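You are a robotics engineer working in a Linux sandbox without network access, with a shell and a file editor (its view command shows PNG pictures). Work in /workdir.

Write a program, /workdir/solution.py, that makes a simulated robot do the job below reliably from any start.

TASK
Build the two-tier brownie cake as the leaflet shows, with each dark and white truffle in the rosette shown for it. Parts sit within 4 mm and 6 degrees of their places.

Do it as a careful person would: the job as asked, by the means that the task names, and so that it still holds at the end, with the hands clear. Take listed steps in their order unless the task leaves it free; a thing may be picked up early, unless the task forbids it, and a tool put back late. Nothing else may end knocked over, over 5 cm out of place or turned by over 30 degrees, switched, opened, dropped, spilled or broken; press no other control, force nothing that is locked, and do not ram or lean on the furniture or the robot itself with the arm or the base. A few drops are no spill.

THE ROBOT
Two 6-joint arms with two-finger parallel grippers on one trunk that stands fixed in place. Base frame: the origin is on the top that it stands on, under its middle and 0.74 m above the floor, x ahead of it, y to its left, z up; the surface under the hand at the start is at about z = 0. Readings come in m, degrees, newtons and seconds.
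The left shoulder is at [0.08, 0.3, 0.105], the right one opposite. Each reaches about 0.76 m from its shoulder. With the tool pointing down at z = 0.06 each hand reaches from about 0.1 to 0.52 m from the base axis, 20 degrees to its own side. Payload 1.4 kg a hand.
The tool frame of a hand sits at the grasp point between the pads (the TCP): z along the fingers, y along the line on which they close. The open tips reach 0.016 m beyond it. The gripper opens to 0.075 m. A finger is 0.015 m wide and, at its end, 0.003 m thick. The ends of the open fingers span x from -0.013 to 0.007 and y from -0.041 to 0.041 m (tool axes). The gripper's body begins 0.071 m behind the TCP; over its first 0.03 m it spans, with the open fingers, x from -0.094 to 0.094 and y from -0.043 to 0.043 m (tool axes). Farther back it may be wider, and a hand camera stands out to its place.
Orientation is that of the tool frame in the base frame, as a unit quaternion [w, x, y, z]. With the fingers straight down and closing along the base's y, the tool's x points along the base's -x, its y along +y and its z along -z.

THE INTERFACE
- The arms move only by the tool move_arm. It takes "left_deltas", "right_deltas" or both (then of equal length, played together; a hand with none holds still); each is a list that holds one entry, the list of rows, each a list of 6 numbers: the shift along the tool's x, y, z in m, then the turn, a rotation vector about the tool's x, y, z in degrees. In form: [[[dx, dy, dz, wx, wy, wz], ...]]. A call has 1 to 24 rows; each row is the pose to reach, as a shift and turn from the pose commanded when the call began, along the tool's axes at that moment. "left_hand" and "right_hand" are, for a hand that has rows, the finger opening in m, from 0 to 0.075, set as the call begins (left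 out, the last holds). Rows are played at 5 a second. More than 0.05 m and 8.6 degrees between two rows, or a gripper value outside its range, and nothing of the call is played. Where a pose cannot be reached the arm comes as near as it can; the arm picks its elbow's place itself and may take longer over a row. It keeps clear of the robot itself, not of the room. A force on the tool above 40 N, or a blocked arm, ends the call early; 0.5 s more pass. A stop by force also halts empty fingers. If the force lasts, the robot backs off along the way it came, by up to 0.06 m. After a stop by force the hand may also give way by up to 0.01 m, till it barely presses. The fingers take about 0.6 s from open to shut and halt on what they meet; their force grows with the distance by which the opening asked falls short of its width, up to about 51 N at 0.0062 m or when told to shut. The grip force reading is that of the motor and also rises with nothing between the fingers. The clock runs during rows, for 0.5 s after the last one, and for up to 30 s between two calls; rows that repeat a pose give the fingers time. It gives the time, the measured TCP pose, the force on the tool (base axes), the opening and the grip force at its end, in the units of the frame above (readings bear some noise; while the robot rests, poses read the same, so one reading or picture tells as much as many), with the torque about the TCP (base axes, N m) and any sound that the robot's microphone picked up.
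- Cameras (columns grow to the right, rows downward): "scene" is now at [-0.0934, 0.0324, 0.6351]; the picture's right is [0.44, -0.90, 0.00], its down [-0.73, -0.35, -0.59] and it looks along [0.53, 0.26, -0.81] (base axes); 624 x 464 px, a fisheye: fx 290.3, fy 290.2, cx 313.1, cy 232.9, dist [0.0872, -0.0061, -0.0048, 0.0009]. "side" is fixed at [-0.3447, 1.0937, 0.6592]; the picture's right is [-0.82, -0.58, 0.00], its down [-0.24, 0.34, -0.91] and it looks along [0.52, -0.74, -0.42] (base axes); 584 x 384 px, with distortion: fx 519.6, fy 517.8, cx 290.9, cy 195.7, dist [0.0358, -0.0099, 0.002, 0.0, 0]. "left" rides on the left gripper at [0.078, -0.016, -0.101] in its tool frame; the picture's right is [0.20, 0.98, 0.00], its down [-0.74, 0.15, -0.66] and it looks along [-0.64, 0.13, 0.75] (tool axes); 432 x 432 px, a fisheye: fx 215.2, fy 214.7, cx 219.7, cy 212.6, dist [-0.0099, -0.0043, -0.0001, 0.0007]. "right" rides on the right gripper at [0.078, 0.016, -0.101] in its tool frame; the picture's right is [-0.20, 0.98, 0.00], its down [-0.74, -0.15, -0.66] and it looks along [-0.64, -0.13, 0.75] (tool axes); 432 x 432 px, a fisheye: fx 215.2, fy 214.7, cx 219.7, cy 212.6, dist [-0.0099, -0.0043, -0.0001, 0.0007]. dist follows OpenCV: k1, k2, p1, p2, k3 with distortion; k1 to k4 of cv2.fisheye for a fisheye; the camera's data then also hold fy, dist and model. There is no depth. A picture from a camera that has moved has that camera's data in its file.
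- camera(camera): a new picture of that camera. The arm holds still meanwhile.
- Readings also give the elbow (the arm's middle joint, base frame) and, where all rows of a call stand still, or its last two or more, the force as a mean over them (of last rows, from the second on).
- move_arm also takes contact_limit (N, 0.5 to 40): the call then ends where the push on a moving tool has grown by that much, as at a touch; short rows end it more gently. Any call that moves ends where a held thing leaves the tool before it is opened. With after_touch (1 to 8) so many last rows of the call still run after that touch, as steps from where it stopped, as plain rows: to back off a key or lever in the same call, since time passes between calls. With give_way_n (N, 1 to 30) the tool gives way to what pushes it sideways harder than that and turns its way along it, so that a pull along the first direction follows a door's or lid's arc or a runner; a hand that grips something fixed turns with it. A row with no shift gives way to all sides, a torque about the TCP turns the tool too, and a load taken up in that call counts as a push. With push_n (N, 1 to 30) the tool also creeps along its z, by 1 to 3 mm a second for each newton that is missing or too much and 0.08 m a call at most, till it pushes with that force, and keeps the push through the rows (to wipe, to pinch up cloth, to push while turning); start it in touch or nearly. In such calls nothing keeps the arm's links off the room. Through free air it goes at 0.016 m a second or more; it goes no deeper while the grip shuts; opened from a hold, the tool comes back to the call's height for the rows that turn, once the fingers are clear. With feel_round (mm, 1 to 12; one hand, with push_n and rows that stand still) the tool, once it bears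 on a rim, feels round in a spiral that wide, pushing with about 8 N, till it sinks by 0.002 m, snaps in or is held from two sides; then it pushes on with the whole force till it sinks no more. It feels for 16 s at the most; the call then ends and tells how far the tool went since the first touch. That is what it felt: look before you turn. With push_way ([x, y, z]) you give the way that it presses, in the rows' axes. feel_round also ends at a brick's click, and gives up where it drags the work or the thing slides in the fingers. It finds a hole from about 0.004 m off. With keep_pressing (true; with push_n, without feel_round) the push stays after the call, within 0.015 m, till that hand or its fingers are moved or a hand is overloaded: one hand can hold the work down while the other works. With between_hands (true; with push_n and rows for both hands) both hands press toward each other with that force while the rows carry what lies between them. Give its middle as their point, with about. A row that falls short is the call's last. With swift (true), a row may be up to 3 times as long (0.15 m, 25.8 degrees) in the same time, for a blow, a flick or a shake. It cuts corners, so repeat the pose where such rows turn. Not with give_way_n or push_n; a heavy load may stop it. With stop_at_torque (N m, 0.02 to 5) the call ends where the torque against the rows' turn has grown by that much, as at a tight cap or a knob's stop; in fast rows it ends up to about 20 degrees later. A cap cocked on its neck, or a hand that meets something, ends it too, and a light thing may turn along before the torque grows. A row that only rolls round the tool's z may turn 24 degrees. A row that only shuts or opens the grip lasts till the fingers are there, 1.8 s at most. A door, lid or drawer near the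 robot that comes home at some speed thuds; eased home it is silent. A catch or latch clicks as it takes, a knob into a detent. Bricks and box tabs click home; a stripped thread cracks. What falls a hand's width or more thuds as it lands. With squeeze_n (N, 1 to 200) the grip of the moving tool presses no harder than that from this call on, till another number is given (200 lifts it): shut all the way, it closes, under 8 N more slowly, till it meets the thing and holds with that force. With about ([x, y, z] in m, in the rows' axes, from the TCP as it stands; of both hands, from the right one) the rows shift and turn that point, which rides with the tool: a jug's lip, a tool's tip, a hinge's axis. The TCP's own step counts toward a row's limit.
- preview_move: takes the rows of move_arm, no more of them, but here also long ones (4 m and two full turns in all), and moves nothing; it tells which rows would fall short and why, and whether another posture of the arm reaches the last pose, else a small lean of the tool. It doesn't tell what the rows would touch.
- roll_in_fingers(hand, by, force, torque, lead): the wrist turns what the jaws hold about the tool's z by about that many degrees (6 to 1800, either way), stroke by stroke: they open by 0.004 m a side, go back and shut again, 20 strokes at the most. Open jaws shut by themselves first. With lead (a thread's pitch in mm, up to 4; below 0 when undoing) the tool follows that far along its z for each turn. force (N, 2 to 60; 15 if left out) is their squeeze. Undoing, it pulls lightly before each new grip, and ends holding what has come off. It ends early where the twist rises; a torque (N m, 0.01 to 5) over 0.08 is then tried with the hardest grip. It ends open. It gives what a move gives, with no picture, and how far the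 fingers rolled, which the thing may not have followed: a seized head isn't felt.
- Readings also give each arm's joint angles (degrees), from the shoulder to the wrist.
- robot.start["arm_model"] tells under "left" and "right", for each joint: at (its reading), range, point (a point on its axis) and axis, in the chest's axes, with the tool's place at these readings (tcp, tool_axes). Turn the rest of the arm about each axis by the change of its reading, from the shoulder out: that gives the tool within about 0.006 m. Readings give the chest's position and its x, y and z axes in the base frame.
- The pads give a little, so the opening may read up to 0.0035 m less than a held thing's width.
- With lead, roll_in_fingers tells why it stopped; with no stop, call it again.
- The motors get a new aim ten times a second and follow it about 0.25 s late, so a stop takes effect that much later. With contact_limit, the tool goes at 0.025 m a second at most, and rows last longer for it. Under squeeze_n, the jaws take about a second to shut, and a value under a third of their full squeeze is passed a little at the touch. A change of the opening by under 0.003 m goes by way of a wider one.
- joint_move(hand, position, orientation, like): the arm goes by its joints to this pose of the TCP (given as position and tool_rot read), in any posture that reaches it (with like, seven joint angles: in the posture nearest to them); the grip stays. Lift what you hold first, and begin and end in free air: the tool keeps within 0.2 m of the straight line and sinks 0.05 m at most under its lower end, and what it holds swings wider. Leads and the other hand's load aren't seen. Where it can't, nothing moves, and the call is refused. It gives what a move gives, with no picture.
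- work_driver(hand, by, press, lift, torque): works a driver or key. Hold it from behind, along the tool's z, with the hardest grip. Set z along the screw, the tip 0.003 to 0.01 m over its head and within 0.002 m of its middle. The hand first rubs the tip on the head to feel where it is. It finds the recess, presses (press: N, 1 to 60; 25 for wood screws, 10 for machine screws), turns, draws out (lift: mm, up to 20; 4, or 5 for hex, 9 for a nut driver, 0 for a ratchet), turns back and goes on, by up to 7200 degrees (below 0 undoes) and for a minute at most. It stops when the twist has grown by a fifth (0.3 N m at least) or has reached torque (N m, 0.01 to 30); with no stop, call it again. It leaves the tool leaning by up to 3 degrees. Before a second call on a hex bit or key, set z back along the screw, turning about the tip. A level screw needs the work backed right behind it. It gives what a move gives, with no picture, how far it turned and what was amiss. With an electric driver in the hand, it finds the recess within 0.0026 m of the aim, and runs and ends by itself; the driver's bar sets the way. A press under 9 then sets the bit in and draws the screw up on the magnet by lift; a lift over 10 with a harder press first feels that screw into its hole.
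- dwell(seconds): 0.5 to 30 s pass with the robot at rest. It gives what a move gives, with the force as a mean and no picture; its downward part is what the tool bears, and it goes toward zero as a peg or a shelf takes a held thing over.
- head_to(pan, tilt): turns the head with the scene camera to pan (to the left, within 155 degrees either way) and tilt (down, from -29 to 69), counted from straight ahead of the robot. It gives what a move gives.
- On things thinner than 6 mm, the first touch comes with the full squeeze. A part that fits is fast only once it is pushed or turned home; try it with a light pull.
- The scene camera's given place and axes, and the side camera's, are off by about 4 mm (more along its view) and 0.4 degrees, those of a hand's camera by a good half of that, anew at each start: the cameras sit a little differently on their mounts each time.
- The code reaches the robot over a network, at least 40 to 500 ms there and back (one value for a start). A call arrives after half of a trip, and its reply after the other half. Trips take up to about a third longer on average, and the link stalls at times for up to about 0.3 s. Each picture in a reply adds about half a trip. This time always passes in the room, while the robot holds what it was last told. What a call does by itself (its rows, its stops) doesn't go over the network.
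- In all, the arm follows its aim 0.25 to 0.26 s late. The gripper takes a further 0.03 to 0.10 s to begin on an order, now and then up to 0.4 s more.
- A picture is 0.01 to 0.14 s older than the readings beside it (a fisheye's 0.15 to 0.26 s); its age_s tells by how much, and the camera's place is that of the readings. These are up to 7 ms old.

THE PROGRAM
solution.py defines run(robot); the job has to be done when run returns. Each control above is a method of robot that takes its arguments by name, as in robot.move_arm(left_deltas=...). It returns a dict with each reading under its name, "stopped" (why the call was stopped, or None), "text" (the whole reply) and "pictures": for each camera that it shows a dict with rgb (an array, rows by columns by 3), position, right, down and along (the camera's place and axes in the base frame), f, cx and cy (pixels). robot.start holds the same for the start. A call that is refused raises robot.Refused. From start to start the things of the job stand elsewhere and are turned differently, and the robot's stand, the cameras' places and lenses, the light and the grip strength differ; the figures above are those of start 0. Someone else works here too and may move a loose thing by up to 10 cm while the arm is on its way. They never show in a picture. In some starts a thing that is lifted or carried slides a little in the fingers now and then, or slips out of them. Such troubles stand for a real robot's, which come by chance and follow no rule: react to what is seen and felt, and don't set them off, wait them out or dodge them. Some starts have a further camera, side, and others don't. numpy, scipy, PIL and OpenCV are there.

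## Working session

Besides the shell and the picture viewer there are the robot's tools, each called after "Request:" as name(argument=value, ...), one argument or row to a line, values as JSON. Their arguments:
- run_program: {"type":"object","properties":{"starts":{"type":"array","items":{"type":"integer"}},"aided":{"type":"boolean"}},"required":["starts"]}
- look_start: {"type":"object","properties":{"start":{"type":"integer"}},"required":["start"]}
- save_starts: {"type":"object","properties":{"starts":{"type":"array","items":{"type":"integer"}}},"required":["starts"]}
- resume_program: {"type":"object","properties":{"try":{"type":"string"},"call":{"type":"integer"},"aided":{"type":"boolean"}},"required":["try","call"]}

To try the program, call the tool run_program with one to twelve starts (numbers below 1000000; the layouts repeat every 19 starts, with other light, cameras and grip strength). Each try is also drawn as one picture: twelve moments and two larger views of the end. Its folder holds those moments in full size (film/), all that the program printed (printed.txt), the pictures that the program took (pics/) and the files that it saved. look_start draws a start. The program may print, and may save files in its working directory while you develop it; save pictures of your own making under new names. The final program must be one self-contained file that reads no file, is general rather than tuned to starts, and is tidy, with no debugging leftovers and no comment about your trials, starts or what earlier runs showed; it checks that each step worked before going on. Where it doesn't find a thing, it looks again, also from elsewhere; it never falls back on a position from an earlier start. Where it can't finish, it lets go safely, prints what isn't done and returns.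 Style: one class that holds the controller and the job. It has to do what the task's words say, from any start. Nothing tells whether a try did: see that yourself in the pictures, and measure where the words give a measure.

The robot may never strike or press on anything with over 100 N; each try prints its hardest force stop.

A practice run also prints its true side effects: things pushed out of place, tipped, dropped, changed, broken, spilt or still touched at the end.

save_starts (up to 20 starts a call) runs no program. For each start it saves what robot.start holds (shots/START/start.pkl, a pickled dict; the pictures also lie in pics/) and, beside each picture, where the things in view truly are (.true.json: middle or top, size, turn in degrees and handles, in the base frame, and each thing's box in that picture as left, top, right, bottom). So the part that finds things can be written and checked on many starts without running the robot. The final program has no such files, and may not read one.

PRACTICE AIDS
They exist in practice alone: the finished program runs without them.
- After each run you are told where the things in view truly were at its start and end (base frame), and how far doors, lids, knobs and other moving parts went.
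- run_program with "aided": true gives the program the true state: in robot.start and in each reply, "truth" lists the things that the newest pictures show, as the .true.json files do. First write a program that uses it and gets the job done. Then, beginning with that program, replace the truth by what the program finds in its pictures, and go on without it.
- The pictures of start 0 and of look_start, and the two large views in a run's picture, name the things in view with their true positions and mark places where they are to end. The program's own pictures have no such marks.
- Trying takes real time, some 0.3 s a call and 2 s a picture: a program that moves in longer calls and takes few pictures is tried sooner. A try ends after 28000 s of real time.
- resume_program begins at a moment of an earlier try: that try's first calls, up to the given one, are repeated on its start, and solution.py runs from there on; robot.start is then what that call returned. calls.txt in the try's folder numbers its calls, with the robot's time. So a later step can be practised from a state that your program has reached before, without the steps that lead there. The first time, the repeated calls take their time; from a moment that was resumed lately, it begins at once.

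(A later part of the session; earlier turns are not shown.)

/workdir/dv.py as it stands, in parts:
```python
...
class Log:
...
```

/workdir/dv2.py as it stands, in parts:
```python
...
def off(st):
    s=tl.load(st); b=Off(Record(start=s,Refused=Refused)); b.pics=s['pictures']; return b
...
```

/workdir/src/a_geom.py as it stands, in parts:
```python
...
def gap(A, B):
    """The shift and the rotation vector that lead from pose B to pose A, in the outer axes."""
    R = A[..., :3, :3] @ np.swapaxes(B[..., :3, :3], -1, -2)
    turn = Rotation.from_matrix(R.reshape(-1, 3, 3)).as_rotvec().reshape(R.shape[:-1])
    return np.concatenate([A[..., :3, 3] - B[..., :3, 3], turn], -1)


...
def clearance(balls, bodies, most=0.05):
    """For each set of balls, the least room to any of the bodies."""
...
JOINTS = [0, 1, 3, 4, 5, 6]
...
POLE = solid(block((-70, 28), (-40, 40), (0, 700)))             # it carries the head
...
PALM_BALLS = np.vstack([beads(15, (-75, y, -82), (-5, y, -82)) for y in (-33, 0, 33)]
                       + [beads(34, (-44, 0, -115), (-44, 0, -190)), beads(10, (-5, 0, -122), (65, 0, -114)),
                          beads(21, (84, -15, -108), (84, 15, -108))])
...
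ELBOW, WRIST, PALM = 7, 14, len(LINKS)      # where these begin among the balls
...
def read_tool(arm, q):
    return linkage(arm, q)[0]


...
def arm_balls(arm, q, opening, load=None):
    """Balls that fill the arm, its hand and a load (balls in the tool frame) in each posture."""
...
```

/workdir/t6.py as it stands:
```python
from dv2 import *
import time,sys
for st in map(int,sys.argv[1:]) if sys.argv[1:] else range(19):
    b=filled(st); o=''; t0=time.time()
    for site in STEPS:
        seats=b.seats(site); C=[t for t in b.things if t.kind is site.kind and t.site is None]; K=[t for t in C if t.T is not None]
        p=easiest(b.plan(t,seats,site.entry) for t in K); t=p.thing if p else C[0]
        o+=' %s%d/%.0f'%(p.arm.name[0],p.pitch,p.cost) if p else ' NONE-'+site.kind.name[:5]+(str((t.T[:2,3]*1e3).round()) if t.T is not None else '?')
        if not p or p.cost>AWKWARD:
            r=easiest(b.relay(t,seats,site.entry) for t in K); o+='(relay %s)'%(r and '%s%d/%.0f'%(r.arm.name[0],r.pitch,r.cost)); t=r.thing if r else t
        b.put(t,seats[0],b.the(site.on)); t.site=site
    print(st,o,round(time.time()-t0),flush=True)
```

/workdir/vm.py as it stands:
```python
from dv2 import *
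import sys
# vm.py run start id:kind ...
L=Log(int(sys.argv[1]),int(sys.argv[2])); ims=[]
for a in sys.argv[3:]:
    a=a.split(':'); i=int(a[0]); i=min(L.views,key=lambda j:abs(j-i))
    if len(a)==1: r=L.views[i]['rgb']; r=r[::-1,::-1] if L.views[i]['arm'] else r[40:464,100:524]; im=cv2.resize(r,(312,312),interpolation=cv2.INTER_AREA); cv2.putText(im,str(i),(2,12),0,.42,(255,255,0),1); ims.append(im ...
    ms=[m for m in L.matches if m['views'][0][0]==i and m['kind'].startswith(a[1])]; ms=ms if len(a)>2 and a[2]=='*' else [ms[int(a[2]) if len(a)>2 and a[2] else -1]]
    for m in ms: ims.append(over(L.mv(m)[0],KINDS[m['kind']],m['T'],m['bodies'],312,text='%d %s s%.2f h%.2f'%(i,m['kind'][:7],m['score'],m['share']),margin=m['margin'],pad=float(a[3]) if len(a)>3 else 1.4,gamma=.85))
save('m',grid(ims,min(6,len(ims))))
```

```bash
cd /workdir && (timeout 560 python t6.py 0 1 2 3 4 5 6 7 8 9 > o1.txt 2>&1 & timeout 560 python t6.py 10 11 12 13 14 15 16 17 18 > o2.txt 2>&1; wait); cat o1.txt o2.txt
```

```text
0  l16/2 l16/2 l16/1 l8/2 l8/2 r32/6 l16/3 r24/5 r16/3 r24/4 l16/0 l16/4 r40/6 r32/5 r48/5 13
1  l16/2 l16/2 l16/1 l8/2 l16/3 l8/2 l32/4 r24/5 r16/3 r24/4 l16/0 l24/3 l24/4 r40/9(relay r8/3) r48/5 13
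2  l24/3 l32/3 l32/4 l8/2 l8/2 l8/2 l8/2 l24/3 l16/3 NONE-plaqu[385. -44.](relay r24/3) l16/1 l24/4 l40/7 l24/2 l32/2 13
3  l16/2 l16/2 l16/1 r16/3 r24/3 r32/6 r24/4 r-16/7 l24/4 r24/4 l16/2 l32/5 r32/5 r32/4 r40/3 10
4  l16/2 l16/2 l16/1 l8/2 l8/2 l16/3 l8/3 l40/7 r32/5 r24/4 l16/1 l24/3 r40/8 l24/4 r48/5 12
5  l24/2 l24/3 l24/2 l0/2 l8/3 l8/2 l16/3 l8/3 l32/4 NONE-plaqu[ 385. -144.](relay r24/3) l16/1 l40/6 l40/7 r48/8 l32/3 16
6  l8/1 l8/1 l8/0 r16/3 l16/3 r16/3 r24/3 r24/3 r-8/4 r20/5 l16/3 l24/3 r24/4 r24/3 r32/2 14
7  l24/3 l24/2 l24/2 l8/2 l8/2 l16/3 l16/3 l16/3 r24/4 r36/6 l24/2 l24/3 l24/3 l24/4 l32/3 10
8  l16/2 l16/2 l16/1 l8/2 l8/2 l16/3 l24/4 l40/6 r16/4 r24/4 l16/1 l24/4 r40/7 l24/3 l40/5 11
9  l24/4 l16/2 l24/2 r0/2 r8/2 r16/3 r16/3 r24/3 r16/3 r12/9 r24/2 r24/4 r24/4 r24/3 r32/2 11
10  l16/2 l16/2 l16/1 r16/3 l16/3 r40/7 l24/4 r32/7 r16/4 r24/4 l16/2 l24/3 l32/5 l24/3 r48/5 11
11  l16/2 l16/2 l16/1 r16/3 l24/4 r40/7 l32/5 r32/6 NONE-dark [590. -60.](relay None) r24/4 l16/1 l24/8 l24/3 l24/4 r48/5 26
12  l16/2 l8/1 l8/0 l8/3 r24/3 r32/5 r32/6 r16/4 r16/3 r24/4 l24/2 l16/4 l24/3 l24/4 r40/3 12
13  l16/2 l16/2 l16/1 l8/2 l16/3 l8/3 l40/8 l16/4 r16/3 r24/4 l24/2 l24/3 l24/3 r40/5 r48/5 11
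14  l16/2 l16/2 l16/1 l8/2 r24/3 l24/4 l32/7 r24/4 r16/3 r24/4 l16/0 l24/4 l24/3 l24/4 r40/5 11
15  l16/2 l16/2 l16/1 l16/3 l16/2 r16/3 r16/3 l16/3 l24/3 NONE-plaqu[ 385. -244.](relay r0/3) l24/1 l24/3 l32/5 r40/6 r48/5 17
16  l16/2 l16/2 l16/1 l8/2 r24/3 r24/3 r24/4 r24/3 r-8/4 r24/4 l24/2 l24/3 r24/4 r24/3 r32/2 12
17  l16/2 l16/2 l16/1 l40/7 l16/2 r16/2 r16/3 r32/6 l40/8 NONE-plaqu[ 385. -244.](relay r0/2) l16/2 l24/3 l24/3 l24/4 r48/5 15
18  l16/2 l16/2 l16/1 r8/3 l16/3 r24/4 l8/3 r24/3 r16/3 r24/4 l24/3 l24/3 r32/4 r32/5 r40/3 12
```

Request:
run_program(
  starts=[97,101,102,103,104,105,106,107,108,109,110,111],
)

```text
start 97: the program ran to its end; ended at 1013 s after 516 calls; force stops 0; side effects: none; picture: runs/021_start97/film.png
truly, at the start (base frame, m): glazed brownie cake middle [0.286, 0.344, 0.031], turned -115.0 degrees; cake pillar middle [0.46, 0.66, 0.052], turned -90.0 degrees; cake pillar middle [0.46, 0.615, 0.052], turned -90.0 degrees; cake pillar middle [0.46, 0.57, 0.052], turned -90.0 degrees; tier plate middle [0.084, 0.583, 0.031], turned 173.0 degrees; brownie layer middle [0.313, 0.76, 0.01], turned -20.0 degrees; coffee sponge layer middle [0.602, 0.067, 0.01], turned 82.0 degrees; iced top layer middle [0.249, 0.123, 0.013], turned -53.0 degrees; pink candle middle [0.385, 0.005, 0.039], turned -90.0 degrees; chocolate plaque middle [0.385, -0.044, 0.022], turned -90.0 degrees; dark truffle middle [0.507, 0.335, 0.011], turned -69.0 degrees; white truffle middle [0.314, -0.077, 0.011], turned 115.0 degrees; dark truffle middle [0.482, 0.155, 0.011], turned -109.0 degrees; white truffle middle [0.287, -0.021, 0.011], turned -3.0 degrees; dark truffle middle [0.107, 0.055, 0.011], turned 28.0 degrees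; white truffle middle [0.369, 0.149, 0.011], turned 151.0 degrees
truly, at the end (base frame, m): glazed brownie cake middle [0.286, 0.344, 0.031], turned -115.0 degrees; cake pillar middle [0.26, 0.324, 0.064], turned -129.0 degrees; cake pillar middle [0.284, 0.376, 0.064], turned -130.0 degrees; cake pillar middle [0.317, 0.33, 0.064], turned -145.0 degrees; tier plate middle [0.084, 0.583, 0.031], turned 173.0 degrees; brownie layer middle [0.313, 0.76, 0.01], turned -20.0 degrees; coffee sponge layer middle [0.602, 0.067, 0.01], turned 82.0 degrees; iced top layer middle [0.249, 0.123, 0.013], turned -53.0 degrees; pink candle middle [0.385, 0.005, 0.039], turned -90.0 degrees; chocolate plaque middle [0.385, -0.044, 0.022], turned -90.0 degrees; dark truffle middle [0.156, 0.091, 0.011], turned -135.0 degrees; white truffle middle [0.243, 0.405, 0.063], turned -153.0 degrees; dark truffle middle [0.317, 0.412, 0.063], turned -57.0 degrees; white truffle middle [0.362, 0.35, 0.063], turned 64.0 degrees; dark truffle middle [0.33, 0.281, 0.063], turned 80.0 degrees; white truffle middle [0.254, 0.275, 0.063], turned 134.0 degrees
Not done: dark truffle, plaque, tier plate, brownie layer, coffee sponge layer, iced top layer, candle
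1[516 1012s] cpu 46 troubles 14

start 101: the program ran to its end; ended at 984 s after 468 calls; force stops 0; side effects: none; picture: runs/021_start101/film.png
truly, at the start (base frame, m): glazed brownie cake middle [0.252, 0.06, 0.031], turned -95.0 degrees; cake pillar middle [0.36, 0.36, 0.052], turned -90.0 degrees; cake pillar middle [0.36, 0.315, 0.052], turned -90.0 degrees; cake pillar middle [0.36, 0.27, 0.052], turned -90.0 degrees; tier plate middle [0.215, 0.266, 0.031], turned 87.0 degrees; brownie layer middle [0.455, 0.372, 0.01], turned 163.0 degrees; coffee sponge layer middle [0.51, -0.272, 0.01], turned 52.0 degrees; iced top layer middle [0.383, -0.347, 0.013], turned 58.0 degrees; pink candle middle [0.285, -0.295, 0.039], turned -90.0 degrees; chocolate plaque middle [0.285, -0.344, 0.022], turned -90.0 degrees; dark truffle middle [0.063, -0.051, 0.011], turned 21.0 degrees; white truffle middle [0.237, -0.184, 0.011], turned -96.0 degrees; dark truffle middle [0.042, 0.135, 0.011], turned 69.0 degrees; white truffle middle [0.34, -0.267, 0.011], turned 4.0 degrees; dark truffle middle [0.313, -0.102, 0.011], turned 63.0 degrees; white truffle middle [0.336, -0.201, 0.011], turned 19.0 degrees
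truly, at the end (base frame, m): glazed brownie cake middle [0.252, 0.06, 0.031], turned -95.0 degrees; cake pillar middle [0.238, 0.09, 0.064], turned 174.0 degrees; cake pillar middle [0.233, 0.033, 0.064], turned -156.0 degrees; cake pillar middle [0.285, 0.057, 0.064], turned -80.0 degrees; tier plate middle [0.251, 0.06, 0.133], turned 145.0 degrees; brownie layer middle [0.251, 0.06, 0.126], turned 117.0 degrees; coffee sponge layer middle [0.251, 0.059, 0.146], turned 122.0 degrees; iced top layer middle [0.251, 0.06, 0.169], turned 112.0 degrees; pink candle middle [0.251, 0.06, 0.199], turned -49.0 degrees; chocolate plaque middle [0.165, 0.064, 0.07], turned -95.0 degrees; dark truffle middle [0.183, 0.029, 0.063], turned -57.0 degrees; white truffle middle [0.245, -0.016, 0.063], turned -40.0 degrees; dark truffle middle [0.314, 0.018, 0.063], turned 152.0 degrees; white truffle middle [0.321, 0.092, 0.063], turned 59.0 degrees; dark truffle middle [0.258, 0.136, 0.063], turned 101.0 degrees; white truffle middle [0.19, 0.103, 0.063], turned 110.0 degrees
1[468 984s] cpu 45 troubles 1

start 102: the program ran to its end; ended at 955 s after 510 calls; force stops 0; side effects: none; picture: runs/021_start102/film.png
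truly, at the start (base frame, m): glazed brownie cake middle [0.323, 0.192, 0.031], turned -88.0 degrees; cake pillar middle [0.46, 0.56, 0.052], turned -90.0 degrees; cake pillar middle [0.46, 0.515, 0.052], turned -90.0 degrees; cake pillar middle [0.46, 0.47, 0.052], turned -90.0 degrees; tier plate middle [0.34, 0.481, 0.031], turned 12.0 degrees; brownie layer middle [0.369, 0.63, 0.01], turned 156.0 degrees; coffee sponge layer middle [0.183, -0.144, 0.01], turned -89.0 degrees; iced top layer middle [0.505, 0.234, 0.013], turned 142.0 degrees; pink candle middle [0.385, -0.095, 0.039], turned -90.0 degrees; chocolate plaque middle [0.385, -0.144, 0.022], turned -90.0 degrees; dark truffle middle [0.266, 0.022, 0.011], turned 72.0 degrees; white truffle middle [0.335, 0.015, 0.011], turned 111.0 degrees; dark truffle middle [0.257, -0.151, 0.011], turned 45.0 degrees; white truffle middle [0.435, 0.026, 0.011], turned -28.0 degrees; dark truffle middle [0.481, -0.126, 0.011], turned 140.0 degrees; white truffle middle [0.524, 0.39, 0.011], turned 168.0 degrees
truly, at the end (base frame, m): glazed brownie cake middle [0.323, 0.192, 0.031], turned -88.0 degrees; cake pillar middle [0.308, 0.163, 0.064], turned -133.0 degrees; cake pillar middle [0.306, 0.22, 0.064], turned -162.0 degrees; cake pillar middle [0.356, 0.193, 0.064], turned -162.0 degrees; tier plate middle [0.324, 0.191, 0.133], turned -88.0 degrees; brownie layer middle [0.323, 0.192, 0.126], turned 82.0 degrees; coffee sponge layer middle [0.323, 0.192, 0.146], turned -14.0 degrees; iced top layer middle [0.324, 0.191, 0.169], turned 143.0 degrees; pink candle middle [0.322, 0.193, 0.199], turned -73.0 degrees; chocolate plaque middle [0.236, 0.185, 0.07], turned -88.0 degrees; dark truffle middle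 [0.39, 0.155, 0.063], turned 88.0 degrees; white truffle middle [0.325, 0.116, 0.063], turned 129.0 degrees; dark truffle middle [0.32, 0.267, 0.063], turned 156.0 degrees; white truffle middle [0.387, 0.231, 0.063], turned 18.0 degrees; dark truffle middle [0.258, 0.152, 0.063], turned 173.0 degrees; white truffle middle [0.256, 0.227, 0.063], turned 141.0 degrees
1[510 955s] cpu 42 troubles 2

start 103: the program ran to its end; ended at 1102 s after 534 calls; force stops 0; side effects: none; picture: runs/021_start103/film.png
truly, at the start (base frame, m): glazed brownie cake middle [0.298, 0.171, 0.031], turned -75.0 degrees; cake pillar middle [0.46, 0.46, 0.052], turned -90.0 degrees; cake pillar middle [0.46, 0.415, 0.052], turned -90.0 degrees; cake pillar middle [0.46, 0.37, 0.052], turned -90.0 degrees; tier plate middle [0.281, 0.478, 0.031], turned -96.0 degrees; brownie layer middle [0.54, 0.423, 0.01], turned 22.0 degrees; coffee sponge layer middle [0.557, -0.12, 0.01], turned 24.0 degrees; iced top layer middle [0.344, -0.099, 0.013], turned -110.0 degrees; pink candle middle [0.385, -0.195, 0.039], turned -90.0 degrees; chocolate plaque middle [0.385, -0.244, 0.022], turned -90.0 degrees; dark truffle middle [0.52, 0.062, 0.011], turned -139.0 degrees; white truffle middle [0.099, -0.174, 0.011], turned 29.0 degrees; dark truffle middle [0.48, -0.174, 0.011], turned -144.0 degrees; white truffle middle [0.438, -0.013, 0.011], turned 98.0 degrees; dark truffle middle [0.252, -0.015, 0.011], turned 85.0 degrees; white truffle middle [0.22, -0.097, 0.011], turned 84.0 degrees
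truly, at the end (base frame, m): glazed brownie cake middle [0.298, 0.171, 0.031], turned -75.0 degrees; cake pillar middle [0.331, 0.179, 0.064], turned -178.0 degrees; cake pillar middle [0.275, 0.194, 0.064], turned -179.0 degrees; cake pillar middle [0.29, 0.139, 0.064], turned -134.0 degrees; tier plate middle [0.299, 0.17, 0.133], turned 165.0 degrees; brownie layer middle [0.298, 0.17, 0.126], turned -23.0 degrees; coffee sponge layer middle [0.299, 0.169, 0.146], turned 75.0 degrees; iced top layer middle [0.299, 0.169, 0.169], turned -83.0 degrees; pink candle middle [0.299, 0.169, 0.199], turned -60.0 degrees; chocolate plaque middle [0.216, 0.145, 0.07], turned -75.0 degrees; dark truffle middle [0.279, 0.244, 0.063], turned -121.0 degrees; white truffle middle [0.224, 0.19, 0.063], turned 149.0 degrees; dark truffle middle [0.245, 0.117, 0.063], turned -144.0 degrees; white truffle middle [0.351, 0.224, 0.063], turned 148.0 degrees; dark truffle middle [0.371, 0.152, 0.063], turned 114.0 degrees; white truffle middle [0.318, 0.098, 0.063], turned 112.0 degrees
1[534 1102s] cpu 48 troubles 3

start 104: the program ran to its end; ended at 941 s after 457 calls; force stops 0; side effects: none; picture: runs/021_start104/film.png
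truly, at the start (base frame, m): glazed brownie cake middle [0.33, -0.05, 0.031], turned -90.0 degrees; cake pillar middle [0.46, 0.26, 0.052], turned -95.0 degrees; cake pillar middle [0.46, 0.215, 0.052], turned -90.0 degrees; cake pillar middle [0.46, 0.17, 0.052], turned -90.0 degrees; tier plate middle [0.12, 0.102, 0.031], turned 114.0 degrees; brownie layer middle [0.261, 0.149, 0.01], turned -79.0 degrees; coffee sponge layer middle [0.498, -0.43, 0.01], turned -26.0 degrees; iced top layer middle [0.26, -0.449, 0.013], turned -30.0 degrees; pink candle middle [0.385, -0.395, 0.039], turned -90.0 degrees; chocolate plaque middle [0.385, -0.444, 0.022], turned -90.0 degrees; dark truffle middle [0.333, -0.326, 0.011], turned -113.0 degrees; white truffle middle [0.331, -0.257, 0.011], turned 32.0 degrees; dark truffle middle [0.522, -0.197, 0.011], turned -78.0 degrees; white truffle middle [0.467, -0.299, 0.011], turned -73.0 degrees; dark truffle middle [0.488, -0.128, 0.011], turned -72.0 degrees; white truffle middle [0.121, -0.026, 0.011], turned -58.0 degrees
truly, at the end (base frame, m): glazed brownie cake middle [0.33, -0.05, 0.031], turned -90.0 degrees; cake pillar middle [0.313, -0.079, 0.064], turned -156.0 degrees; cake pillar middle [0.314, -0.022, 0.064], turned -75.0 degrees; cake pillar middle [0.363, -0.05, 0.064], turned -74.0 degrees; tier plate middle [0.33, -0.05, 0.133], turned 150.0 degrees; brownie layer middle [0.33, -0.049, 0.126], turned -96.0 degrees; coffee sponge layer middle [0.33, -0.05, 0.146], turned 63.0 degrees; iced top layer middle [0.33, -0.051, 0.169], turned 48.0 degrees; pink candle middle [0.33, -0.051, 0.199], turned -32.0 degrees; chocolate plaque middle [0.243, -0.052, 0.07], turned -90.0 degrees; dark truffle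 middle [0.395, -0.088, 0.063], turned -114.0 degrees; white truffle middle [0.329, -0.126, 0.063], turned 30.0 degrees; dark truffle middle [0.264, -0.087, 0.063], turned -77.0 degrees; white truffle middle [0.265, -0.012, 0.063], turned -15.0 degrees; dark truffle middle [0.33, 0.026, 0.063], turned -56.0 degrees; white truffle middle [0.395, -0.012, 0.063], turned -87.0 degrees
1[457 941s] cpu 40 troubles 0

start 105: the program ran to its end; ended at 898 s after 468 calls; force stops 0; side effects: none; picture: runs/021_start105/film.png
truly, at the start (base frame, m): glazed brownie cake middle [0.323, 0.147, 0.031], turned -86.0 degrees; cake pillar middle [0.46, 0.46, 0.052], turned -90.0 degrees; cake pillar middle [0.46, 0.415, 0.052], turned -90.0 degrees; cake pillar middle [0.46, 0.37, 0.052], turned -90.0 degrees; tier plate middle [0.193, 0.367, 0.031], turned -25.0 degrees; brownie layer middle [0.348, 0.374, 0.01], turned 82.0 degrees; coffee sponge layer middle [0.478, -0.086, 0.01], turned 97.0 degrees; iced top layer middle [0.18, -0.132, 0.013], turned 153.0 degrees; pink candle middle [0.385, -0.195, 0.039], turned -90.0 degrees; chocolate plaque middle [0.385, -0.244, 0.022], turned -90.0 degrees; dark truffle middle [0.514, -0.151, 0.011], turned -4.0 degrees; white truffle middle [0.454, -0.307, 0.011], turned -13.0 degrees; dark truffle middle [0.3, -0.15, 0.011], turned 124.0 degrees; white truffle middle [0.23, -0.245, 0.011], turned -74.0 degrees; dark truffle middle [0.33, -0.082, 0.011], turned 105.0 degrees; white truffle middle [0.323, -0.272, 0.011], turned -153.0 degrees
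truly, at the end (base frame, m): glazed brownie cake middle [0.323, 0.147, 0.031], turned -86.0 degrees; cake pillar middle [0.356, 0.15, 0.064], turned -177.0 degrees; cake pillar middle [0.304, 0.175, 0.064], turned -176.0 degrees; cake pillar middle [0.309, 0.118, 0.064], turned -147.0 degrees; tier plate middle [0.324, 0.147, 0.133], turned -86.0 degrees; brownie layer middle [0.323, 0.148, 0.126], turned 41.0 degrees; coffee sponge layer middle [0.323, 0.147, 0.146], turned 116.0 degrees; iced top layer middle [0.324, 0.147, 0.169], turned -159.0 degrees; pink candle middle [0.325, 0.147, 0.199], turned -55.0 degrees; chocolate plaque middle [0.237, 0.138, 0.07], turned -85.0 degrees; dark truffle middle [0.26, 0.105, 0.063], turned 16.0 degrees; white truffle middle [0.386, 0.191, 0.063], turned 35.0 degrees; dark truffle middle [0.318, 0.223, 0.063], turned 159.0 degrees; white truffle middle [0.255, 0.181, 0.063], turned 36.0 degrees; dark truffle middle [0.391, 0.114, 0.063], turned 138.0 degrees; white truffle middle [0.329, 0.071, 0.063], turned -104.0 degrees
1[468 898s] cpu 41 troubles 0

start 106: the program ran to its end; ended at 1214 s after 511 calls; force stops 0; side effects: none; picture: runs/021_start106/film.png
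truly, at the start (base frame, m): glazed brownie cake middle [0.334, 0.135, 0.031], turned -91.0 degrees; cake pillar middle [0.46, 0.46, 0.052], turned -90.0 degrees; cake pillar middle [0.46, 0.415, 0.052], turned -90.0 degrees; cake pillar middle [0.46, 0.37, 0.052], turned -90.0 degrees; tier plate middle [0.328, 0.347, 0.031], turned 39.0 degrees; brownie layer middle [0.181, 0.368, 0.01], turned 112.0 degrees; coffee sponge layer middle [0.299, -0.111, 0.01], turned -105.0 degrees; iced top layer middle [0.509, 0.084, 0.013], turned 103.0 degrees; pink candle middle [0.385, -0.195, 0.039], turned -90.0 degrees; chocolate plaque middle [0.385, -0.244, 0.022], turned -90.0 degrees; dark truffle middle [0.45, -0.022, 0.011], turned -156.0 degrees; white truffle middle [0.428, -0.357, 0.011], turned -11.0 degrees; dark truffle middle [0.59, -0.06, 0.011], turned 141.0 degrees; white truffle middle [0.246, -0.33, 0.011], turned 98.0 degrees; dark truffle middle [0.435, -0.122, 0.011], turned -21.0 degrees; white truffle middle [0.251, -0.229, 0.011], turned -19.0 degrees
truly, at the end (base frame, m): glazed brownie cake middle [0.334, 0.135, 0.031], turned -91.0 degrees; cake pillar middle [0.367, 0.135, 0.064], turned 179.0 degrees; cake pillar middle [0.318, 0.164, 0.064], turned 179.0 degrees; cake pillar middle [0.317, 0.107, 0.064], turned -136.0 degrees; tier plate middle [0.334, 0.136, 0.133], turned 29.0 degrees; brownie layer middle [0.335, 0.136, 0.126], turned -98.0 degrees; coffee sponge layer middle [0.334, 0.136, 0.146], turned -77.0 degrees; iced top layer middle [0.335, 0.136, 0.169], turned 115.0 degrees; pink candle middle [0.335, 0.136, 0.199], turned -61.0 degrees; chocolate plaque middle [0.247, 0.135, 0.07], turned -91.0 degrees; dark truffle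 middle [0.398, 0.096, 0.063], turned -128.0 degrees; white truffle middle [0.4, 0.172, 0.063], turned 47.0 degrees; dark truffle middle [0.268, 0.099, 0.063], turned 155.0 degrees; white truffle middle [0.27, 0.176, 0.063], turned 159.0 degrees; dark truffle middle [0.337, 0.211, 0.063], turned -9.0 degrees; white truffle middle [0.333, 0.059, 0.063], turned 56.0 degrees
1[511 1214s] cpu 46 troubles 2

start 107: the program ran to its end; ended at 1111 s after 481 calls; force stops 0; side effects: none; picture: runs/021_start107/film.png
truly, at the start (base frame, m): glazed brownie cake middle [0.288, 0.103, 0.031], turned -91.0 degrees; cake pillar middle [0.41, 0.41, 0.052], turned -90.0 degrees; cake pillar middle [0.41, 0.365, 0.052], turned -90.0 degrees; cake pillar middle [0.41, 0.32, 0.052], turned -90.0 degrees; tier plate middle [0.533, 0.393, 0.031], turned 82.0 degrees; brownie layer middle [0.221, 0.334, 0.01], turned -99.0 degrees; coffee sponge layer middle [0.223, -0.079, 0.01], turned -166.0 degrees; iced top layer middle [0.34, -0.122, 0.013], turned 73.0 degrees; pink candle middle [0.335, -0.245, 0.039], turned -90.0 degrees; chocolate plaque middle [0.335, -0.294, 0.022], turned -90.0 degrees; dark truffle middle [0.255, -0.161, 0.011], turned 85.0 degrees; white truffle middle [0.249, -0.256, 0.011], turned -166.0 degrees; dark truffle middle [0.255, -0.317, 0.011], turned -56.0 degrees; white truffle middle [0.411, -0.255, 0.011], turned 38.0 degrees; dark truffle middle [0.46, -0.208, 0.011], turned -154.0 degrees; white truffle middle [0.349, -0.052, 0.011], turned -166.0 degrees
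truly, at the end (base frame, m): glazed brownie cake middle [0.288, 0.103, 0.031], turned -91.0 degrees; cake pillar middle [0.321, 0.103, 0.064], turned 180.0 degrees; cake pillar middle [0.271, 0.132, 0.064], turned 179.0 degrees; cake pillar middle [0.271, 0.075, 0.064], turned -136.0 degrees; tier plate middle [0.288, 0.104, 0.133], turned 29.0 degrees; brownie layer middle [0.287, 0.104, 0.126], turned -116.0 degrees; coffee sponge layer middle [0.287, 0.104, 0.146], turned -154.0 degrees; iced top layer middle [0.287, 0.104, 0.169], turned 70.0 degrees; pink candle middle [0.288, 0.105, 0.199], turned -47.0 degrees; chocolate plaque middle [0.201, 0.101, 0.07], turned -91.0 degrees; dark truffle middle [0.353, 0.065, 0.063], turned 112.0 degrees; white truffle middle [0.287, 0.027, 0.063], turned -80.0 degrees; dark truffle middle [0.221, 0.067, 0.063], turned -11.0 degrees; white truffle middle [0.223, 0.143, 0.063], turned 90.0 degrees; dark truffle middle [0.289, 0.18, 0.063], turned -78.0 degrees; white truffle middle [0.353, 0.141, 0.063], turned -81.0 degrees
1[481 1111s] cpu 41 troubles 1

start 108: the program ran to its end; ended at 981 s after 505 calls; force stops 0; side effects: none; picture: runs/021_start108/film.png
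truly, at the start (base frame, m): glazed brownie cake middle [0.33, 0.15, 0.031], turned -90.0 degrees; cake pillar middle [0.46, 0.46, 0.052], turned -90.0 degrees; cake pillar middle [0.46, 0.415, 0.052], turned -90.0 degrees; cake pillar middle [0.46, 0.37, 0.052], turned -90.0 degrees; tier plate middle [0.344, 0.39, 0.031], turned 121.0 degrees; brownie layer middle [0.441, 0.577, 0.01], turned -176.0 degrees; coffee sponge layer middle [0.115, -0.008, 0.01], turned -55.0 degrees; iced top layer middle [0.375, -0.355, 0.013], turned -103.0 degrees; pink candle middle [0.385, -0.195, 0.039], turned -90.0 degrees; chocolate plaque middle [0.385, -0.244, 0.022], turned -90.0 degrees; dark truffle middle [0.479, 0.078, 0.011], turned 88.0 degrees; white truffle middle [0.136, 0.157, 0.011], turned 94.0 degrees; dark truffle middle [0.239, -0.253, 0.011], turned -81.0 degrees; white truffle middle [0.418, -0.046, 0.011], turned 162.0 degrees; dark truffle middle [0.465, -0.165, 0.011], turned 97.0 degrees; white truffle middle [0.271, -0.093, 0.011], turned 121.0 degrees
truly, at the end (base frame, m): glazed brownie cake middle [0.33, 0.15, 0.031], turned -90.0 degrees; cake pillar middle [0.363, 0.15, 0.064], turned 179.0 degrees; cake pillar middle [0.314, 0.179, 0.064], turned 179.0 degrees; cake pillar middle [0.314, 0.121, 0.064], turned -134.0 degrees; tier plate middle [0.33, 0.15, 0.133], turned 30.0 degrees; brownie layer middle [0.329, 0.151, 0.126], turned 125.0 degrees; coffee sponge layer middle [0.329, 0.151, 0.146], turned 15.0 degrees; iced top layer middle [0.33, 0.15, 0.169], turned -27.0 degrees; pink candle middle [0.331, 0.15, 0.199], turned -59.0 degrees; chocolate plaque middle [0.243, 0.146, 0.07], turned -90.0 degrees; dark truffle middle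 [0.397, 0.111, 0.063], turned 59.0 degrees; white truffle middle [0.329, 0.074, 0.063], turned 79.0 degrees; dark truffle middle [0.264, 0.111, 0.063], turned 11.0 degrees; white truffle middle [0.264, 0.188, 0.063], turned -176.0 degrees; dark truffle middle [0.331, 0.226, 0.063], turned 127.0 degrees; white truffle middle [0.396, 0.187, 0.063], turned 174.0 degrees
1[505 981s] cpu 43 troubles 1

start 109: the program ran to its end; ended at 1056 s after 538 calls; force stops 0; side effects: none; picture: runs/021_start109/film.png
truly, at the start (base frame, m): glazed brownie cake middle [0.261, 0.144, 0.031], turned -77.0 degrees; cake pillar middle [0.46, 0.46, 0.052], turned -90.0 degrees; cake pillar middle [0.46, 0.415, 0.052], turned -90.0 degrees; cake pillar middle [0.46, 0.37, 0.052], turned -90.0 degrees; tier plate middle [0.268, 0.411, 0.031], turned 99.0 degrees; brownie layer middle [0.55, 0.398, 0.01], turned 89.0 degrees; coffee sponge layer middle [0.267, -0.082, 0.01], turned 78.0 degrees; iced top layer middle [0.489, -0.019, 0.013], turned -158.0 degrees; pink candle middle [0.385, -0.195, 0.039], turned -90.0 degrees; chocolate plaque middle [0.385, -0.244, 0.022], turned -90.0 degrees; dark truffle middle [0.335, -0.185, 0.011], turned -93.0 degrees; white truffle middle [0.273, -0.179, 0.011], turned 32.0 degrees; dark truffle middle [0.286, -0.301, 0.011], turned -77.0 degrees; white truffle middle [0.541, -0.204, 0.011], turned -66.0 degrees; dark truffle middle [0.464, -0.148, 0.011], turned -145.0 degrees; white truffle middle [0.448, 0.142, 0.011], turned 7.0 degrees
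truly, at the end (base frame, m): glazed brownie cake middle [0.261, 0.144, 0.031], turned -77.0 degrees; cake pillar middle [0.293, 0.151, 0.064], turned 177.0 degrees; cake pillar middle [0.239, 0.168, 0.064], turned 177.0 degrees; cake pillar middle [0.251, 0.112, 0.064], turned -152.0 degrees; tier plate middle [0.262, 0.144, 0.133], turned 42.0 degrees; brownie layer middle [0.261, 0.144, 0.126], turned 43.0 degrees; coffee sponge layer middle [0.261, 0.144, 0.146], turned 100.0 degrees; iced top layer middle [0.262, 0.143, 0.169], turned -147.0 degrees; pink candle middle [0.263, 0.143, 0.199], turned -63.0 degrees; chocolate plaque middle [0.177, 0.123, 0.07], turned -78.0 degrees; dark truffle middle [0.244, 0.218, 0.063], turned -18.0 degrees; white truffle middle [0.318, 0.195, 0.063], turned 63.0 degrees; dark truffle middle [0.334, 0.121, 0.063], turned -3.0 degrees; white truffle middle [0.189, 0.166, 0.063], turned -23.0 degrees; dark truffle middle [0.204, 0.092, 0.063], turned -129.0 degrees; white truffle middle [0.277, 0.07, 0.063], turned 14.0 degrees
1[538 1056s] cpu 47 troubles 4

start 110: the program ran to its end; ended at 351 s after 128 calls; force stops 0; side effects: none; picture: runs/021_start110/film.png
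truly, at the start (base frame, m): glazed brownie cake middle [0.276, 0.156, 0.031], turned 93.0 degrees; cake pillar middle [0.46, 0.46, 0.052], turned -90.0 degrees; cake pillar middle [0.46, 0.415, 0.052], turned -90.0 degrees; cake pillar middle [0.46, 0.37, 0.052], turned -90.0 degrees; tier plate middle [0.284, 0.372, 0.031], turned -13.0 degrees; brownie layer middle [0.345, 0.541, 0.01], turned 10.0 degrees; coffee sponge layer middle [0.158, -0.18, 0.01], turned -2.0 degrees; iced top layer middle [0.548, -0.263, 0.013], turned -162.0 degrees; pink candle middle [0.385, -0.195, 0.039], turned -90.0 degrees; chocolate plaque middle [0.385, -0.244, 0.022], turned -90.0 degrees; dark truffle middle [0.215, -0.023, 0.011], turned -132.0 degrees; white truffle middle [0.287, -0.061, 0.011], turned -115.0 degrees; dark truffle middle [0.446, -0.182, 0.011], turned -9.0 degrees; white truffle middle [0.262, -0.116, 0.011], turned -175.0 degrees; dark truffle middle [0.403, -0.076, 0.011], turned 129.0 degrees; white truffle middle [0.434, -0.022, 0.011], turned -19.0 degrees
truly, at the end (base frame, m): glazed brownie cake middle [0.276, 0.156, 0.031], turned 93.0 degrees; cake pillar middle [0.46, 0.46, 0.052], turned -90.0 degrees; cake pillar middle [0.46, 0.415, 0.052], turned -90.0 degrees; cake pillar middle [0.46, 0.37, 0.052], turned -90.0 degrees; tier plate middle [0.284, 0.372, 0.031], turned -13.0 degrees; brownie layer middle [0.345, 0.541, 0.01], turned 10.0 degrees; coffee sponge layer middle [0.158, -0.18, 0.01], turned -2.0 degrees; iced top layer middle [0.548, -0.263, 0.013], turned -162.0 degrees; pink candle middle [0.385, -0.195, 0.039], turned -90.0 degrees; chocolate plaque middle [0.385, -0.244, 0.022], turned -90.0 degrees; dark truffle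 middle [0.215, -0.023, 0.011], turned -132.0 degrees; white truffle middle [0.287, -0.061, 0.011], turned -115.0 degrees; dark truffle middle [0.446, -0.182, 0.011], turned -9.0 degrees; white truffle middle [0.262, -0.116, 0.011], turned -175.0 degrees; dark truffle middle [0.403, -0.076, 0.011], turned 129.0 degrees; white truffle middle [0.434, -0.022, 0.011], turned -19.0 degrees
Not done: pillar, pillar, pillar, white truffle, dark truffle, white truffle, dark truffle, white truffle, dark truffle, plaque, tier plate, brownie layer, coffee sponge layer, iced top layer, candle
1[128 351s] cpu 26 troubles 10

start 111: the program ran to its end; ended at 811 s after 316 calls; force stops 0; side effects: none; picture: runs/021_start111/film.png
truly, at the start (base frame, m): glazed brownie cake middle [0.299, 0.051, 0.031], turned -90.0 degrees; cake pillar middle [0.46, 0.36, 0.052], turned -90.0 degrees; cake pillar middle [0.46, 0.315, 0.052], turned -90.0 degrees; cake pillar middle [0.46, 0.27, 0.052], turned -90.0 degrees; tier plate middle [0.282, 0.318, 0.031], turned 11.0 degrees; brownie layer middle [0.229, 0.482, 0.01], turned 6.0 degrees; coffee sponge layer middle [0.532, -0.311, 0.01], turned -95.0 degrees; iced top layer middle [0.312, -0.156, 0.013], turned 73.0 degrees; pink candle middle [0.385, -0.295, 0.039], turned -90.0 degrees; chocolate plaque middle [0.385, -0.344, 0.022], turned -90.0 degrees; dark truffle middle [0.386, -0.153, 0.011], turned 76.0 degrees; white truffle middle [0.312, -0.486, 0.011], turned 81.0 degrees; dark truffle middle [0.057, -0.115, 0.011], turned 10.0 degrees; white truffle middle [0.13, -0.059, 0.011], turned 70.0 degrees; dark truffle middle [0.185, -0.275, 0.011], turned -58.0 degrees; white truffle middle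 [0.44, -0.123, 0.011], turned 167.0 degrees
truly, at the end (base frame, m): glazed brownie cake middle [0.299, 0.051, 0.031], turned -90.0 degrees; cake pillar middle [0.331, 0.051, 0.064], turned 165.0 degrees; cake pillar middle [0.282, 0.023, 0.064], turned -135.0 degrees; cake pillar middle [0.282, 0.08, 0.064], turned -75.0 degrees; tier plate middle [0.282, 0.318, 0.031], turned 11.0 degrees; brownie layer middle [0.229, 0.482, 0.01], turned 6.0 degrees; coffee sponge layer middle [0.532, -0.311, 0.01], turned -95.0 degrees; iced top layer middle [0.312, -0.156, 0.013], turned 73.0 degrees; pink candle middle [0.385, -0.295, 0.039], turned -90.0 degrees; chocolate plaque middle [0.385, -0.344, 0.022], turned -90.0 degrees; dark truffle middle [0.365, 0.013, 0.063], turned 105.0 degrees; white truffle middle [0.364, 0.089, 0.063], turned 165.0 degrees; dark truffle middle [0.298, 0.127, 0.063], turned 41.0 degrees; white truffle middle [0.298, -0.025, 0.063], turned 84.0 degrees; dark truffle middle [0.126, -0.341, 0.011], turned -70.0 degrees; white truffle middle [0.233, 0.09, 0.063], turned -163.0 degrees
Not done: dark truffle, plaque, tier plate, brownie layer, coffee sponge layer, iced top layer, candle
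1[316 810s] cpu 176 troubles 10
```

```bash
cd /workdir; for s in 97 101 102 103 106 107 108 109 110 111; do echo "== $s"; ./sd 21 $s 1 | grep -E "TROUBLE|RELAY|SLID|wiggle|BLOCKED|NOTE|GONE|not seen"; done
```

```text
== 97
[49] TROUBLE no pillar can be taken to its place
[162] TROUBLE the left arm stopped: row 2 (row 2: the arm would meet the robot's body; short by 0.003 m and 1.0 degrees)
[178] TROUBLE the left arm stopped: row 3 (row 3: the arm would meet the robot's body; short by 0.003 m and 0.0 degrees)
[196] TROUBLE the left arm stopped: row 3 (row 3: the arm would meet the robot's body; short by 0.004 m and 1.0 degrees)
[383] TROUBLE the left arm stopped: row 2 (row 2: the arm would meet the robot's body; short by 0.003 m and 1.0 degrees)
[391] TROUBLE the left arm stopped: row 3 (row 3: the arm would meet the robot's body; short by 0.003 m and 1.0 degrees)
[399] TROUBLE the left arm stopped: row 3 (row 3: the arm would meet the robot's body; short by 0.004 m and 1.0 degrees)
[429] TROUBLE the left arm stopped: row 3 (row 3: the arm would meet the robot's body; short by 0.004 m and 1.0 degrees)
[437] TROUBLE the left arm stopped: row 3 (row 3: the arm would meet the robot's body; short by 0.005 m and 1.0 degrees)
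[445] TROUBLE the left arm stopped: row 3 (row 3: the arm would meet the robot's body; short by 0.004 m and 1.0 degrees)
[453] TROUBLE the left arm stopped: row 3 (row 3: the arm would meet the robot's body; short by 0.005 m and 1.0 degrees)
[485] TROUBLE the left arm stopped: row 3 (row 3: the arm would meet the robot's body; short by 0.005 m and 1.0 degrees)
[493] TROUBLE the left arm stopped: row 3 (row 3: the arm would meet the robot's body; short by 0.004 m and 1.0 degrees)
[501] TROUBLE the left arm stopped: row 3 (row 3: the arm would meet the robot's body; short by 0.005 m and 1.0 degrees)
== 101
[270] TROUBLE the right arm stopped: row 1 (row 1: the arm would meet the robot's body; short by 0.013 m and 1.0 degrees)
== 102
[397] NOTE stopped in row 6 (left hand): the held thing left the tool; the commanded pose is now the measured one []
[397] TROUBLE the left arm stopped: stopped in row 6 (left hand): the held thing left the tool; the commanded pose is now the measured one
[418] NOTE stopped in row 6 (left hand): the held thing left the tool; the commanded pose is now the measured one []
[418] TROUBLE the left arm stopped: stopped in row 6 (left hand): the held thing left the tool; the commanded pose is now the measured one
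== 103
[258] TROUBLE the left arm stopped: row 1 (row 1: the arm would meet the robot's body; short by 0.016 m and 1.0 degrees)
[268] TROUBLE the left arm stopped: row 4 (row 4: the arm would meet the robot's body; short by 0.004 m and 0.0 degrees)
[293] TROUBLE the left arm stopped: row 1 (row 1: the arm would meet the robot's body; short by 0.005 m and 3.0 degrees)
== 106
[212] TROUBLE the cake is not where it was
[267] GONE white truffle [247.3 -332.6 0]
[267] TROUBLE the white truffle is not where it was
[289] BLOCKED [0.4 0.1 6.4]
== 107
[51] GONE tier plate [538.4 393.9 0]
[279] TROUBLE the right arm stopped: row 2 (row 2: the arm would meet the robot's body; short by 0.004 m and 0.0 degrees)
== 108
[210] SLID 5.5515005496428875
[293] BLOCKED [0.6 0.3 7.2]
[409] TROUBLE the left arm stopped: row 3 (row 3: the arm would meet the robot's body; short by 0.005 m and 0.0 degrees)
== 109
[143] GONE white truffle [450.8 149.2 0]
[143] TROUBLE the white truffle is not where it was
[243] TROUBLE the left arm stopped: row 3 (row 3: the arm would meet the robot's body; short by 0.004 m and 1.0 degrees)
[261] TROUBLE the left arm stopped: row 4 (row 4: the arm would meet the robot's body; short by 0.003 m and 2.0 degrees)
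[270] TROUBLE the left arm stopped: row 3 (row 3: the arm would meet the robot's body; short by 0.005 m and 2.0 degrees)
[282] wiggle 2.5437507459445743
[473] SLID 6.752034690535785
== 110
[54] TROUBLE the pillar is not where it was
[62] TROUBLE the pillar is not where it was
[70] TROUBLE the pillar is not where it was
[78] TROUBLE the pillar is not where it was
[86] TROUBLE the pillar is not where it was
[94] TROUBLE the pillar is not where it was
[102] TROUBLE the pillar is not where it was
[110] TROUBLE the pillar is not where it was
[118] TROUBLE the pillar is not where it was
[126] TROUBLE the pillar is not where it was
== 111
[287] GONE dark truffle [187.8 -273.3 0]
[287] TROUBLE the dark truffle is not where it was
[292] TROUBLE no dark truffle can be taken to its place
[295] TROUBLE no dark truffle can be taken to its place
[298] TROUBLE no dark truffle can be taken to its place
[301] TROUBLE no dark truffle can be taken to its place
[304] TROUBLE no dark truffle can be taken to its place
[307] TROUBLE no dark truffle can be taken to its place
[310] TROUBLE no dark truffle can be taken to its place
[313] TROUBLE no dark truffle can be taken to its place
[316] TROUBLE no dark truffle can be taken to its place
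```

```bash
cd /workdir && cat > t41.py <<'E'
from dv2 import *
import glob
np.set_printoptions(linewidth=220,suppress=True,precision=1)
for st in (97,101,103,107,108,109):
    L=Log(21,st); b=off(st%19)
    for c in L.calls:
        k=[k for k in c['reply'] if 'out of reach' in k]
        if k:
            i=int('right' in k[0]); arm=b.arms[i]; x=c['arms'][i]; q=x['aim']; m=np.array(c['reply'][arm.name+'_joint angles'])[JOINTS]
            balls=arm_balls(arm,q,0.046); trunk=np.concatenate([balls[...,:ELBOW,:3],balls[...,:1,:3]*[0,0,.5]+arm.points[0]*[1,1,0]],-2); palm=balls[...,PALM:PALM+len(PALM_BALLS),None,:]
            f=(np.linalg.norm(palm[...,:3]-trunk[...,None,:,:],axis=-1)-palm[...,3])*1e3
            print(st,c['n'],arm.name,q,m,'tool',read_tool(arm,q)[:3,3]*1e3,'body %.0f cam %.0f'%(f[:22].min(),f[22:].min()),np.unravel_index(f[:22].argmin(),(22,8)),'pole %.0f'%(clearance(balls,[POLE],.2)*1e3),x['held'],c['reply'][k[0]][-35:])
E
python t41.py | sed 's/np.int64//g'
```

```text
97 162 left [-11.7 -34.3 140.   47.9  83.1 -15.1] [-11.5 -34.8 137.9  49.4  82.4 -14.2] tool [249.9 330.5  80. ] body 125 cam 35 ((5), (0)) pole 189 pillar ; short by 0.003 m and 1.0 degrees)
97 178 left [-11.2 -34.3 139.6  48.3  82.8 -15.1] [-11.4 -34.8 138.3  49.   82.1 -14.6] tool [250.6 328.2  82.3] body 126 cam 37 ((5), (0)) pole 190 pillar ; short by 0.003 m and 0.0 degrees)
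97 196 left [-11.2 -34.3 139.3  48.5  82.6 -13.9] [-11.4 -34.9 137.9  49.5  82.  -14.6] tool [250.8 326.5  83.5] body 127 cam 37 ((5), (0)) pole 190 pillar ; short by 0.004 m and 1.0 degrees)
97 383 left [-12.  -35.4 136.8  61.2  88.2 -17. ] [-12.1 -31.9 132.6  65.7  87.3 -17.6] tool [206.2 338.8  88.6] body 103 cam 31 ((5), (0)) pole 187 dark truffle ; short by 0.003 m and 1.0 degrees)
97 391 left [-12.1 -35.8 136.7  61.2  87.8 -18.5] [-12.4 -33.  133.1  64.7  87.2 -18.2] tool [207.  339.2  89.8] body 103 cam 33 ((5), (0)) pole 187 dark truffle ; short by 0.003 m and 1.0 degrees)
97 399 left [-12.  -35.8 136.7  61.1  88.2 -17.2] [-12.1 -33.1 132.8  64.9  87.4 -17.7] tool [207.  339.1  89.7] body 103 cam 31 ((5), (0)) pole 187 dark truffle ; short by 0.004 m and 1.0 degrees)
97 429 left [-12.  -35.9 136.8  61.3  88.1 -17.2] [-12.4 -32.9 132.8  65.4  87.  -18. ] tool [205.8 338.7  89.2] body 102 cam 31 ((5), (0)) pole 187 dark truffle ; short by 0.004 m and 1.0 degrees)
97 437 left [-12.1 -35.8 136.8  61.1  87.9 -17.2] [-12.7 -33.3 132.9  65.   87.  -18.1] tool [206.9 338.4  89.5] body 103 cam 31 ((5), (0)) pole 187 dark truffle ; short by 0.005 m and 1.0 degrees)
97 445 left [-13.2 -36.3 137.   60.8  86.2 -18.6] [-13.1 -33.4 133.   64.8  86.9 -17.9] tool [208.  337.8  89.6] body 103 cam 32 ((5), (0)) pole 184 dark truffle ; short by 0.004 m and 1.0 degrees)
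97 453 left [-12.5 -36.2 137.   60.7  87.4 -17.5] [-13.2 -33.7 133.   64.5  86.7 -18.1] tool [207.8 338.6  89.6] body 103 cam 31 ((5), (0)) pole 186 dark truffle ; short by 0.005 m and 1.0 degrees)
97 485 left [-12.4 -35.8 136.9  60.7  86.5 -17.4] [-12.6 -32.9 132.8  65.   86.9 -18.4] tool [208.7 335.5  89.1] body 104 cam 31 ((5), (0)) pole 186 dark truffle ; short by 0.005 m and 1.0 degrees)
97 493 left [-12.4 -36.2 137.   60.7  86.2 -18.8] [-12.7 -33.1 132.9  64.7  86.7 -18.2] tool [208.7 335.7  89.3] body 103 cam 32 ((5), (0)) pole 186 dark truffle ; short by 0.004 m and 1.0 degrees)
97 501 left [-12.5 -36.  136.9  60.7  86.2 -17.5] [-12.8 -33.5 132.9  64.7  86.6 -18.5] tool [209.2 335.1  89.5] body 104 cam 31 ((5), (0)) pole 186 dark truffle ; short by 0.005 m and 1.0 degrees)
101 270 right [ 79.8   7.5 114.9  61.3  82.   51. ] [ 79.4   6.3 112.1  64.6  82.9  50. ] tool [ 48.4 -42.9  54.6] body 193 cam 169 ((5), (1)) pole 0 None ; short by 0.013 m and 1.0 degrees)
103 258 left [ 83.5  23.2  99.6  18.9  80.  -20.1] [ 83.2  21.3  96.8  21.6  80.7 -19.1] tool [ 100.1 -177.2   50.9] body 265 cam 290 ((18), (6)) pole 12 None ; short by 0.016 m and 1.0 degrees)
103 268 left [75.7 48.6 52.1 78.4 75.  89.4] [74.8 47.2 52.8 78.3 75.8 88.2] tool [  93.7 -179.3   70. ] body 249 cam 286 ((18), (6)) pole 34 None ; short by 0.004 m and 0.0 degrees)
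103 293 left [ 24.9 -45.4 147.3  42.7  73.6 -29.8] [ 22.7 -43.9 146.6  42.3  71.  -36.9] tool [223.1 195.8  81.3] body 104 cam 37 ((5), (0)) pole 136 white truffle ; short by 0.005 m and 3.0 degrees)
107 279 right [ -4.6 -18.6 142.   41.9  89.2  -5.5] [ -5.  -19.7 138.7  46.6  88.6  -6.2] tool [ 251.1 -317.3   26.9] body 138 cam 39 ((17), (0)) pole 200 None ; short by 0.004 m and 0.0 degrees)
108 409 left [ 82.9   2.1 128.5  23.6  94.3   6.5] [ 82.6   0.8 126.9  25.8  93.7   7.1] tool [106.9 -16.7  19.5] body 218 cam 154 ((18), (3)) pole 15 None ; short by 0.005 m and 0.0 degrees)
109 243 left [ 15.7 -34.6 142.3  45.8  72.2 -27.4] [ 15.3 -39.  141.   47.5  72.9 -27.1] tool [237.5 217.5  74.2] body 118 cam 42 ((5), (0)) pole 158 dark truffle ; short by 0.004 m and 1.0 degrees)
109 261 left [ 15.9 -40.5 145.7  42.7  73.9 -25.9] [ 14.8 -37.4 141.2  47.2  72.1 -28.9] tool [239.1 220.2  75.9] body 112 cam 35 ((5), (0)) pole 157 dark truffle ; short by 0.003 m and 2.0 degrees)
109 270 left [ 15.8 -42.8 143.2  45.2  71.7 -27.2] [ 15.5 -40.8 140.1  48.6  72.5 -26.7] tool [238.6 214.9  95.5] body 116 cam 39 ((5), (0)) pole 155 dark truffle ; short by 0.005 m and 2.0 degrees)
```

```bash
cd /workdir && ./sd 21 110 2 0 70; python - <<'E'
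from dv2 import *
L=Log(21,110)
for m in L.matches:
    if m['views'][0][0] in(54,62) : print(m['views'][0][0],m['kind'],round(m['score'],2),round(m['share'],2),(gap(m['T'],m['guess'])*1e3).round(1))
E
python vm.py 21 110 54 54:pillar:* 62:pillar:*
```

```text
[10] found leaflet [506.8 194.6 -0.5] m0.67 s0.82 h1.00
[10] found cake [269.9 159.4 0.4] m0.93 s0.98 h1.00
[10] found pillar rack [456.5 379.1 0.1] m0.63 s0.63 h0.66
[10] found candle holder [381.6 -190.7 -0] m1.00 s0.88 h1.00
[10] found tier plate [280.1 376.7 -0] m0.90 s0.95 h0.78
[10] found coffee sponge layer [153.9 -176.6 -0] m1.00 s0.98 h1.00
[10] found iced top layer [544.8 -258.3 -0] m0.99 s0.88 h1.00
[10] found white truffle [256.3 -112.4 -0] m1.00 s0.80 h1.00
[10] found dark truffle [210.9 -18.7 -0] m1.00 s1.00 h1.00
[10] found white truffle [281.2 -57.6 -0] m1.00 s0.66 h1.00
[10] found dark truffle [397.8 -71.7 0.1] m0.98 s1.00 h1.00
[10] found white truffle [428.9 -19.3 0] m0.95 s0.78 h1.00
[10] found dark truffle [441.8 -177.3 0] m0.85 s1.00 h1.00
[49] === pillar left pitch 16.0 cost 2.1
[54] found brownie layer [338 548.3 -0.4] m1.00 s0.96 h1.00
[54] see pillar None s0.29 h0.70 chi -1
[54] TROUBLE the pillar is not where it was
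[59] === pillar left pitch 16.0 cost 2.9
[62] see pillar None s0.33 h0.79 chi -1
[62] TROUBLE the pillar is not where it was
[67] === pillar left pitch 24.0 cost 3.0
[70] see pillar None s0.36 h0.79 chi -1
[70] TROUBLE the pillar is not where it was
54 brownie layer 0.96 1.0 [-4.   2.3 -0.4  2.   0.8  2.5]
54 pillar rack 0.32 0.69 [ 11.7   7.1   2.3   4.    2.2 -20.1]
54 pillar rack 0.29 0.7 [11.9  9.3  0.9  2.4 -0.7 -1.6]
62 pillar rack 0.3 0.78 [ -0.7   5.6  -0.7  -0.1  -2.4 -27.9]
62 pillar rack 0.33 0.79 [-1.6  9.9  0.3  1.2 -6.2 -6.9]
62 pillar rack 0.3 0.78 [ -0.7   5.6  -0.7  -0.1  -2.4 -27.9]
62 pillar rack 0.33 0.79 [-1.6  9.9  0.3  1.2 -6.2 -6.9]
```

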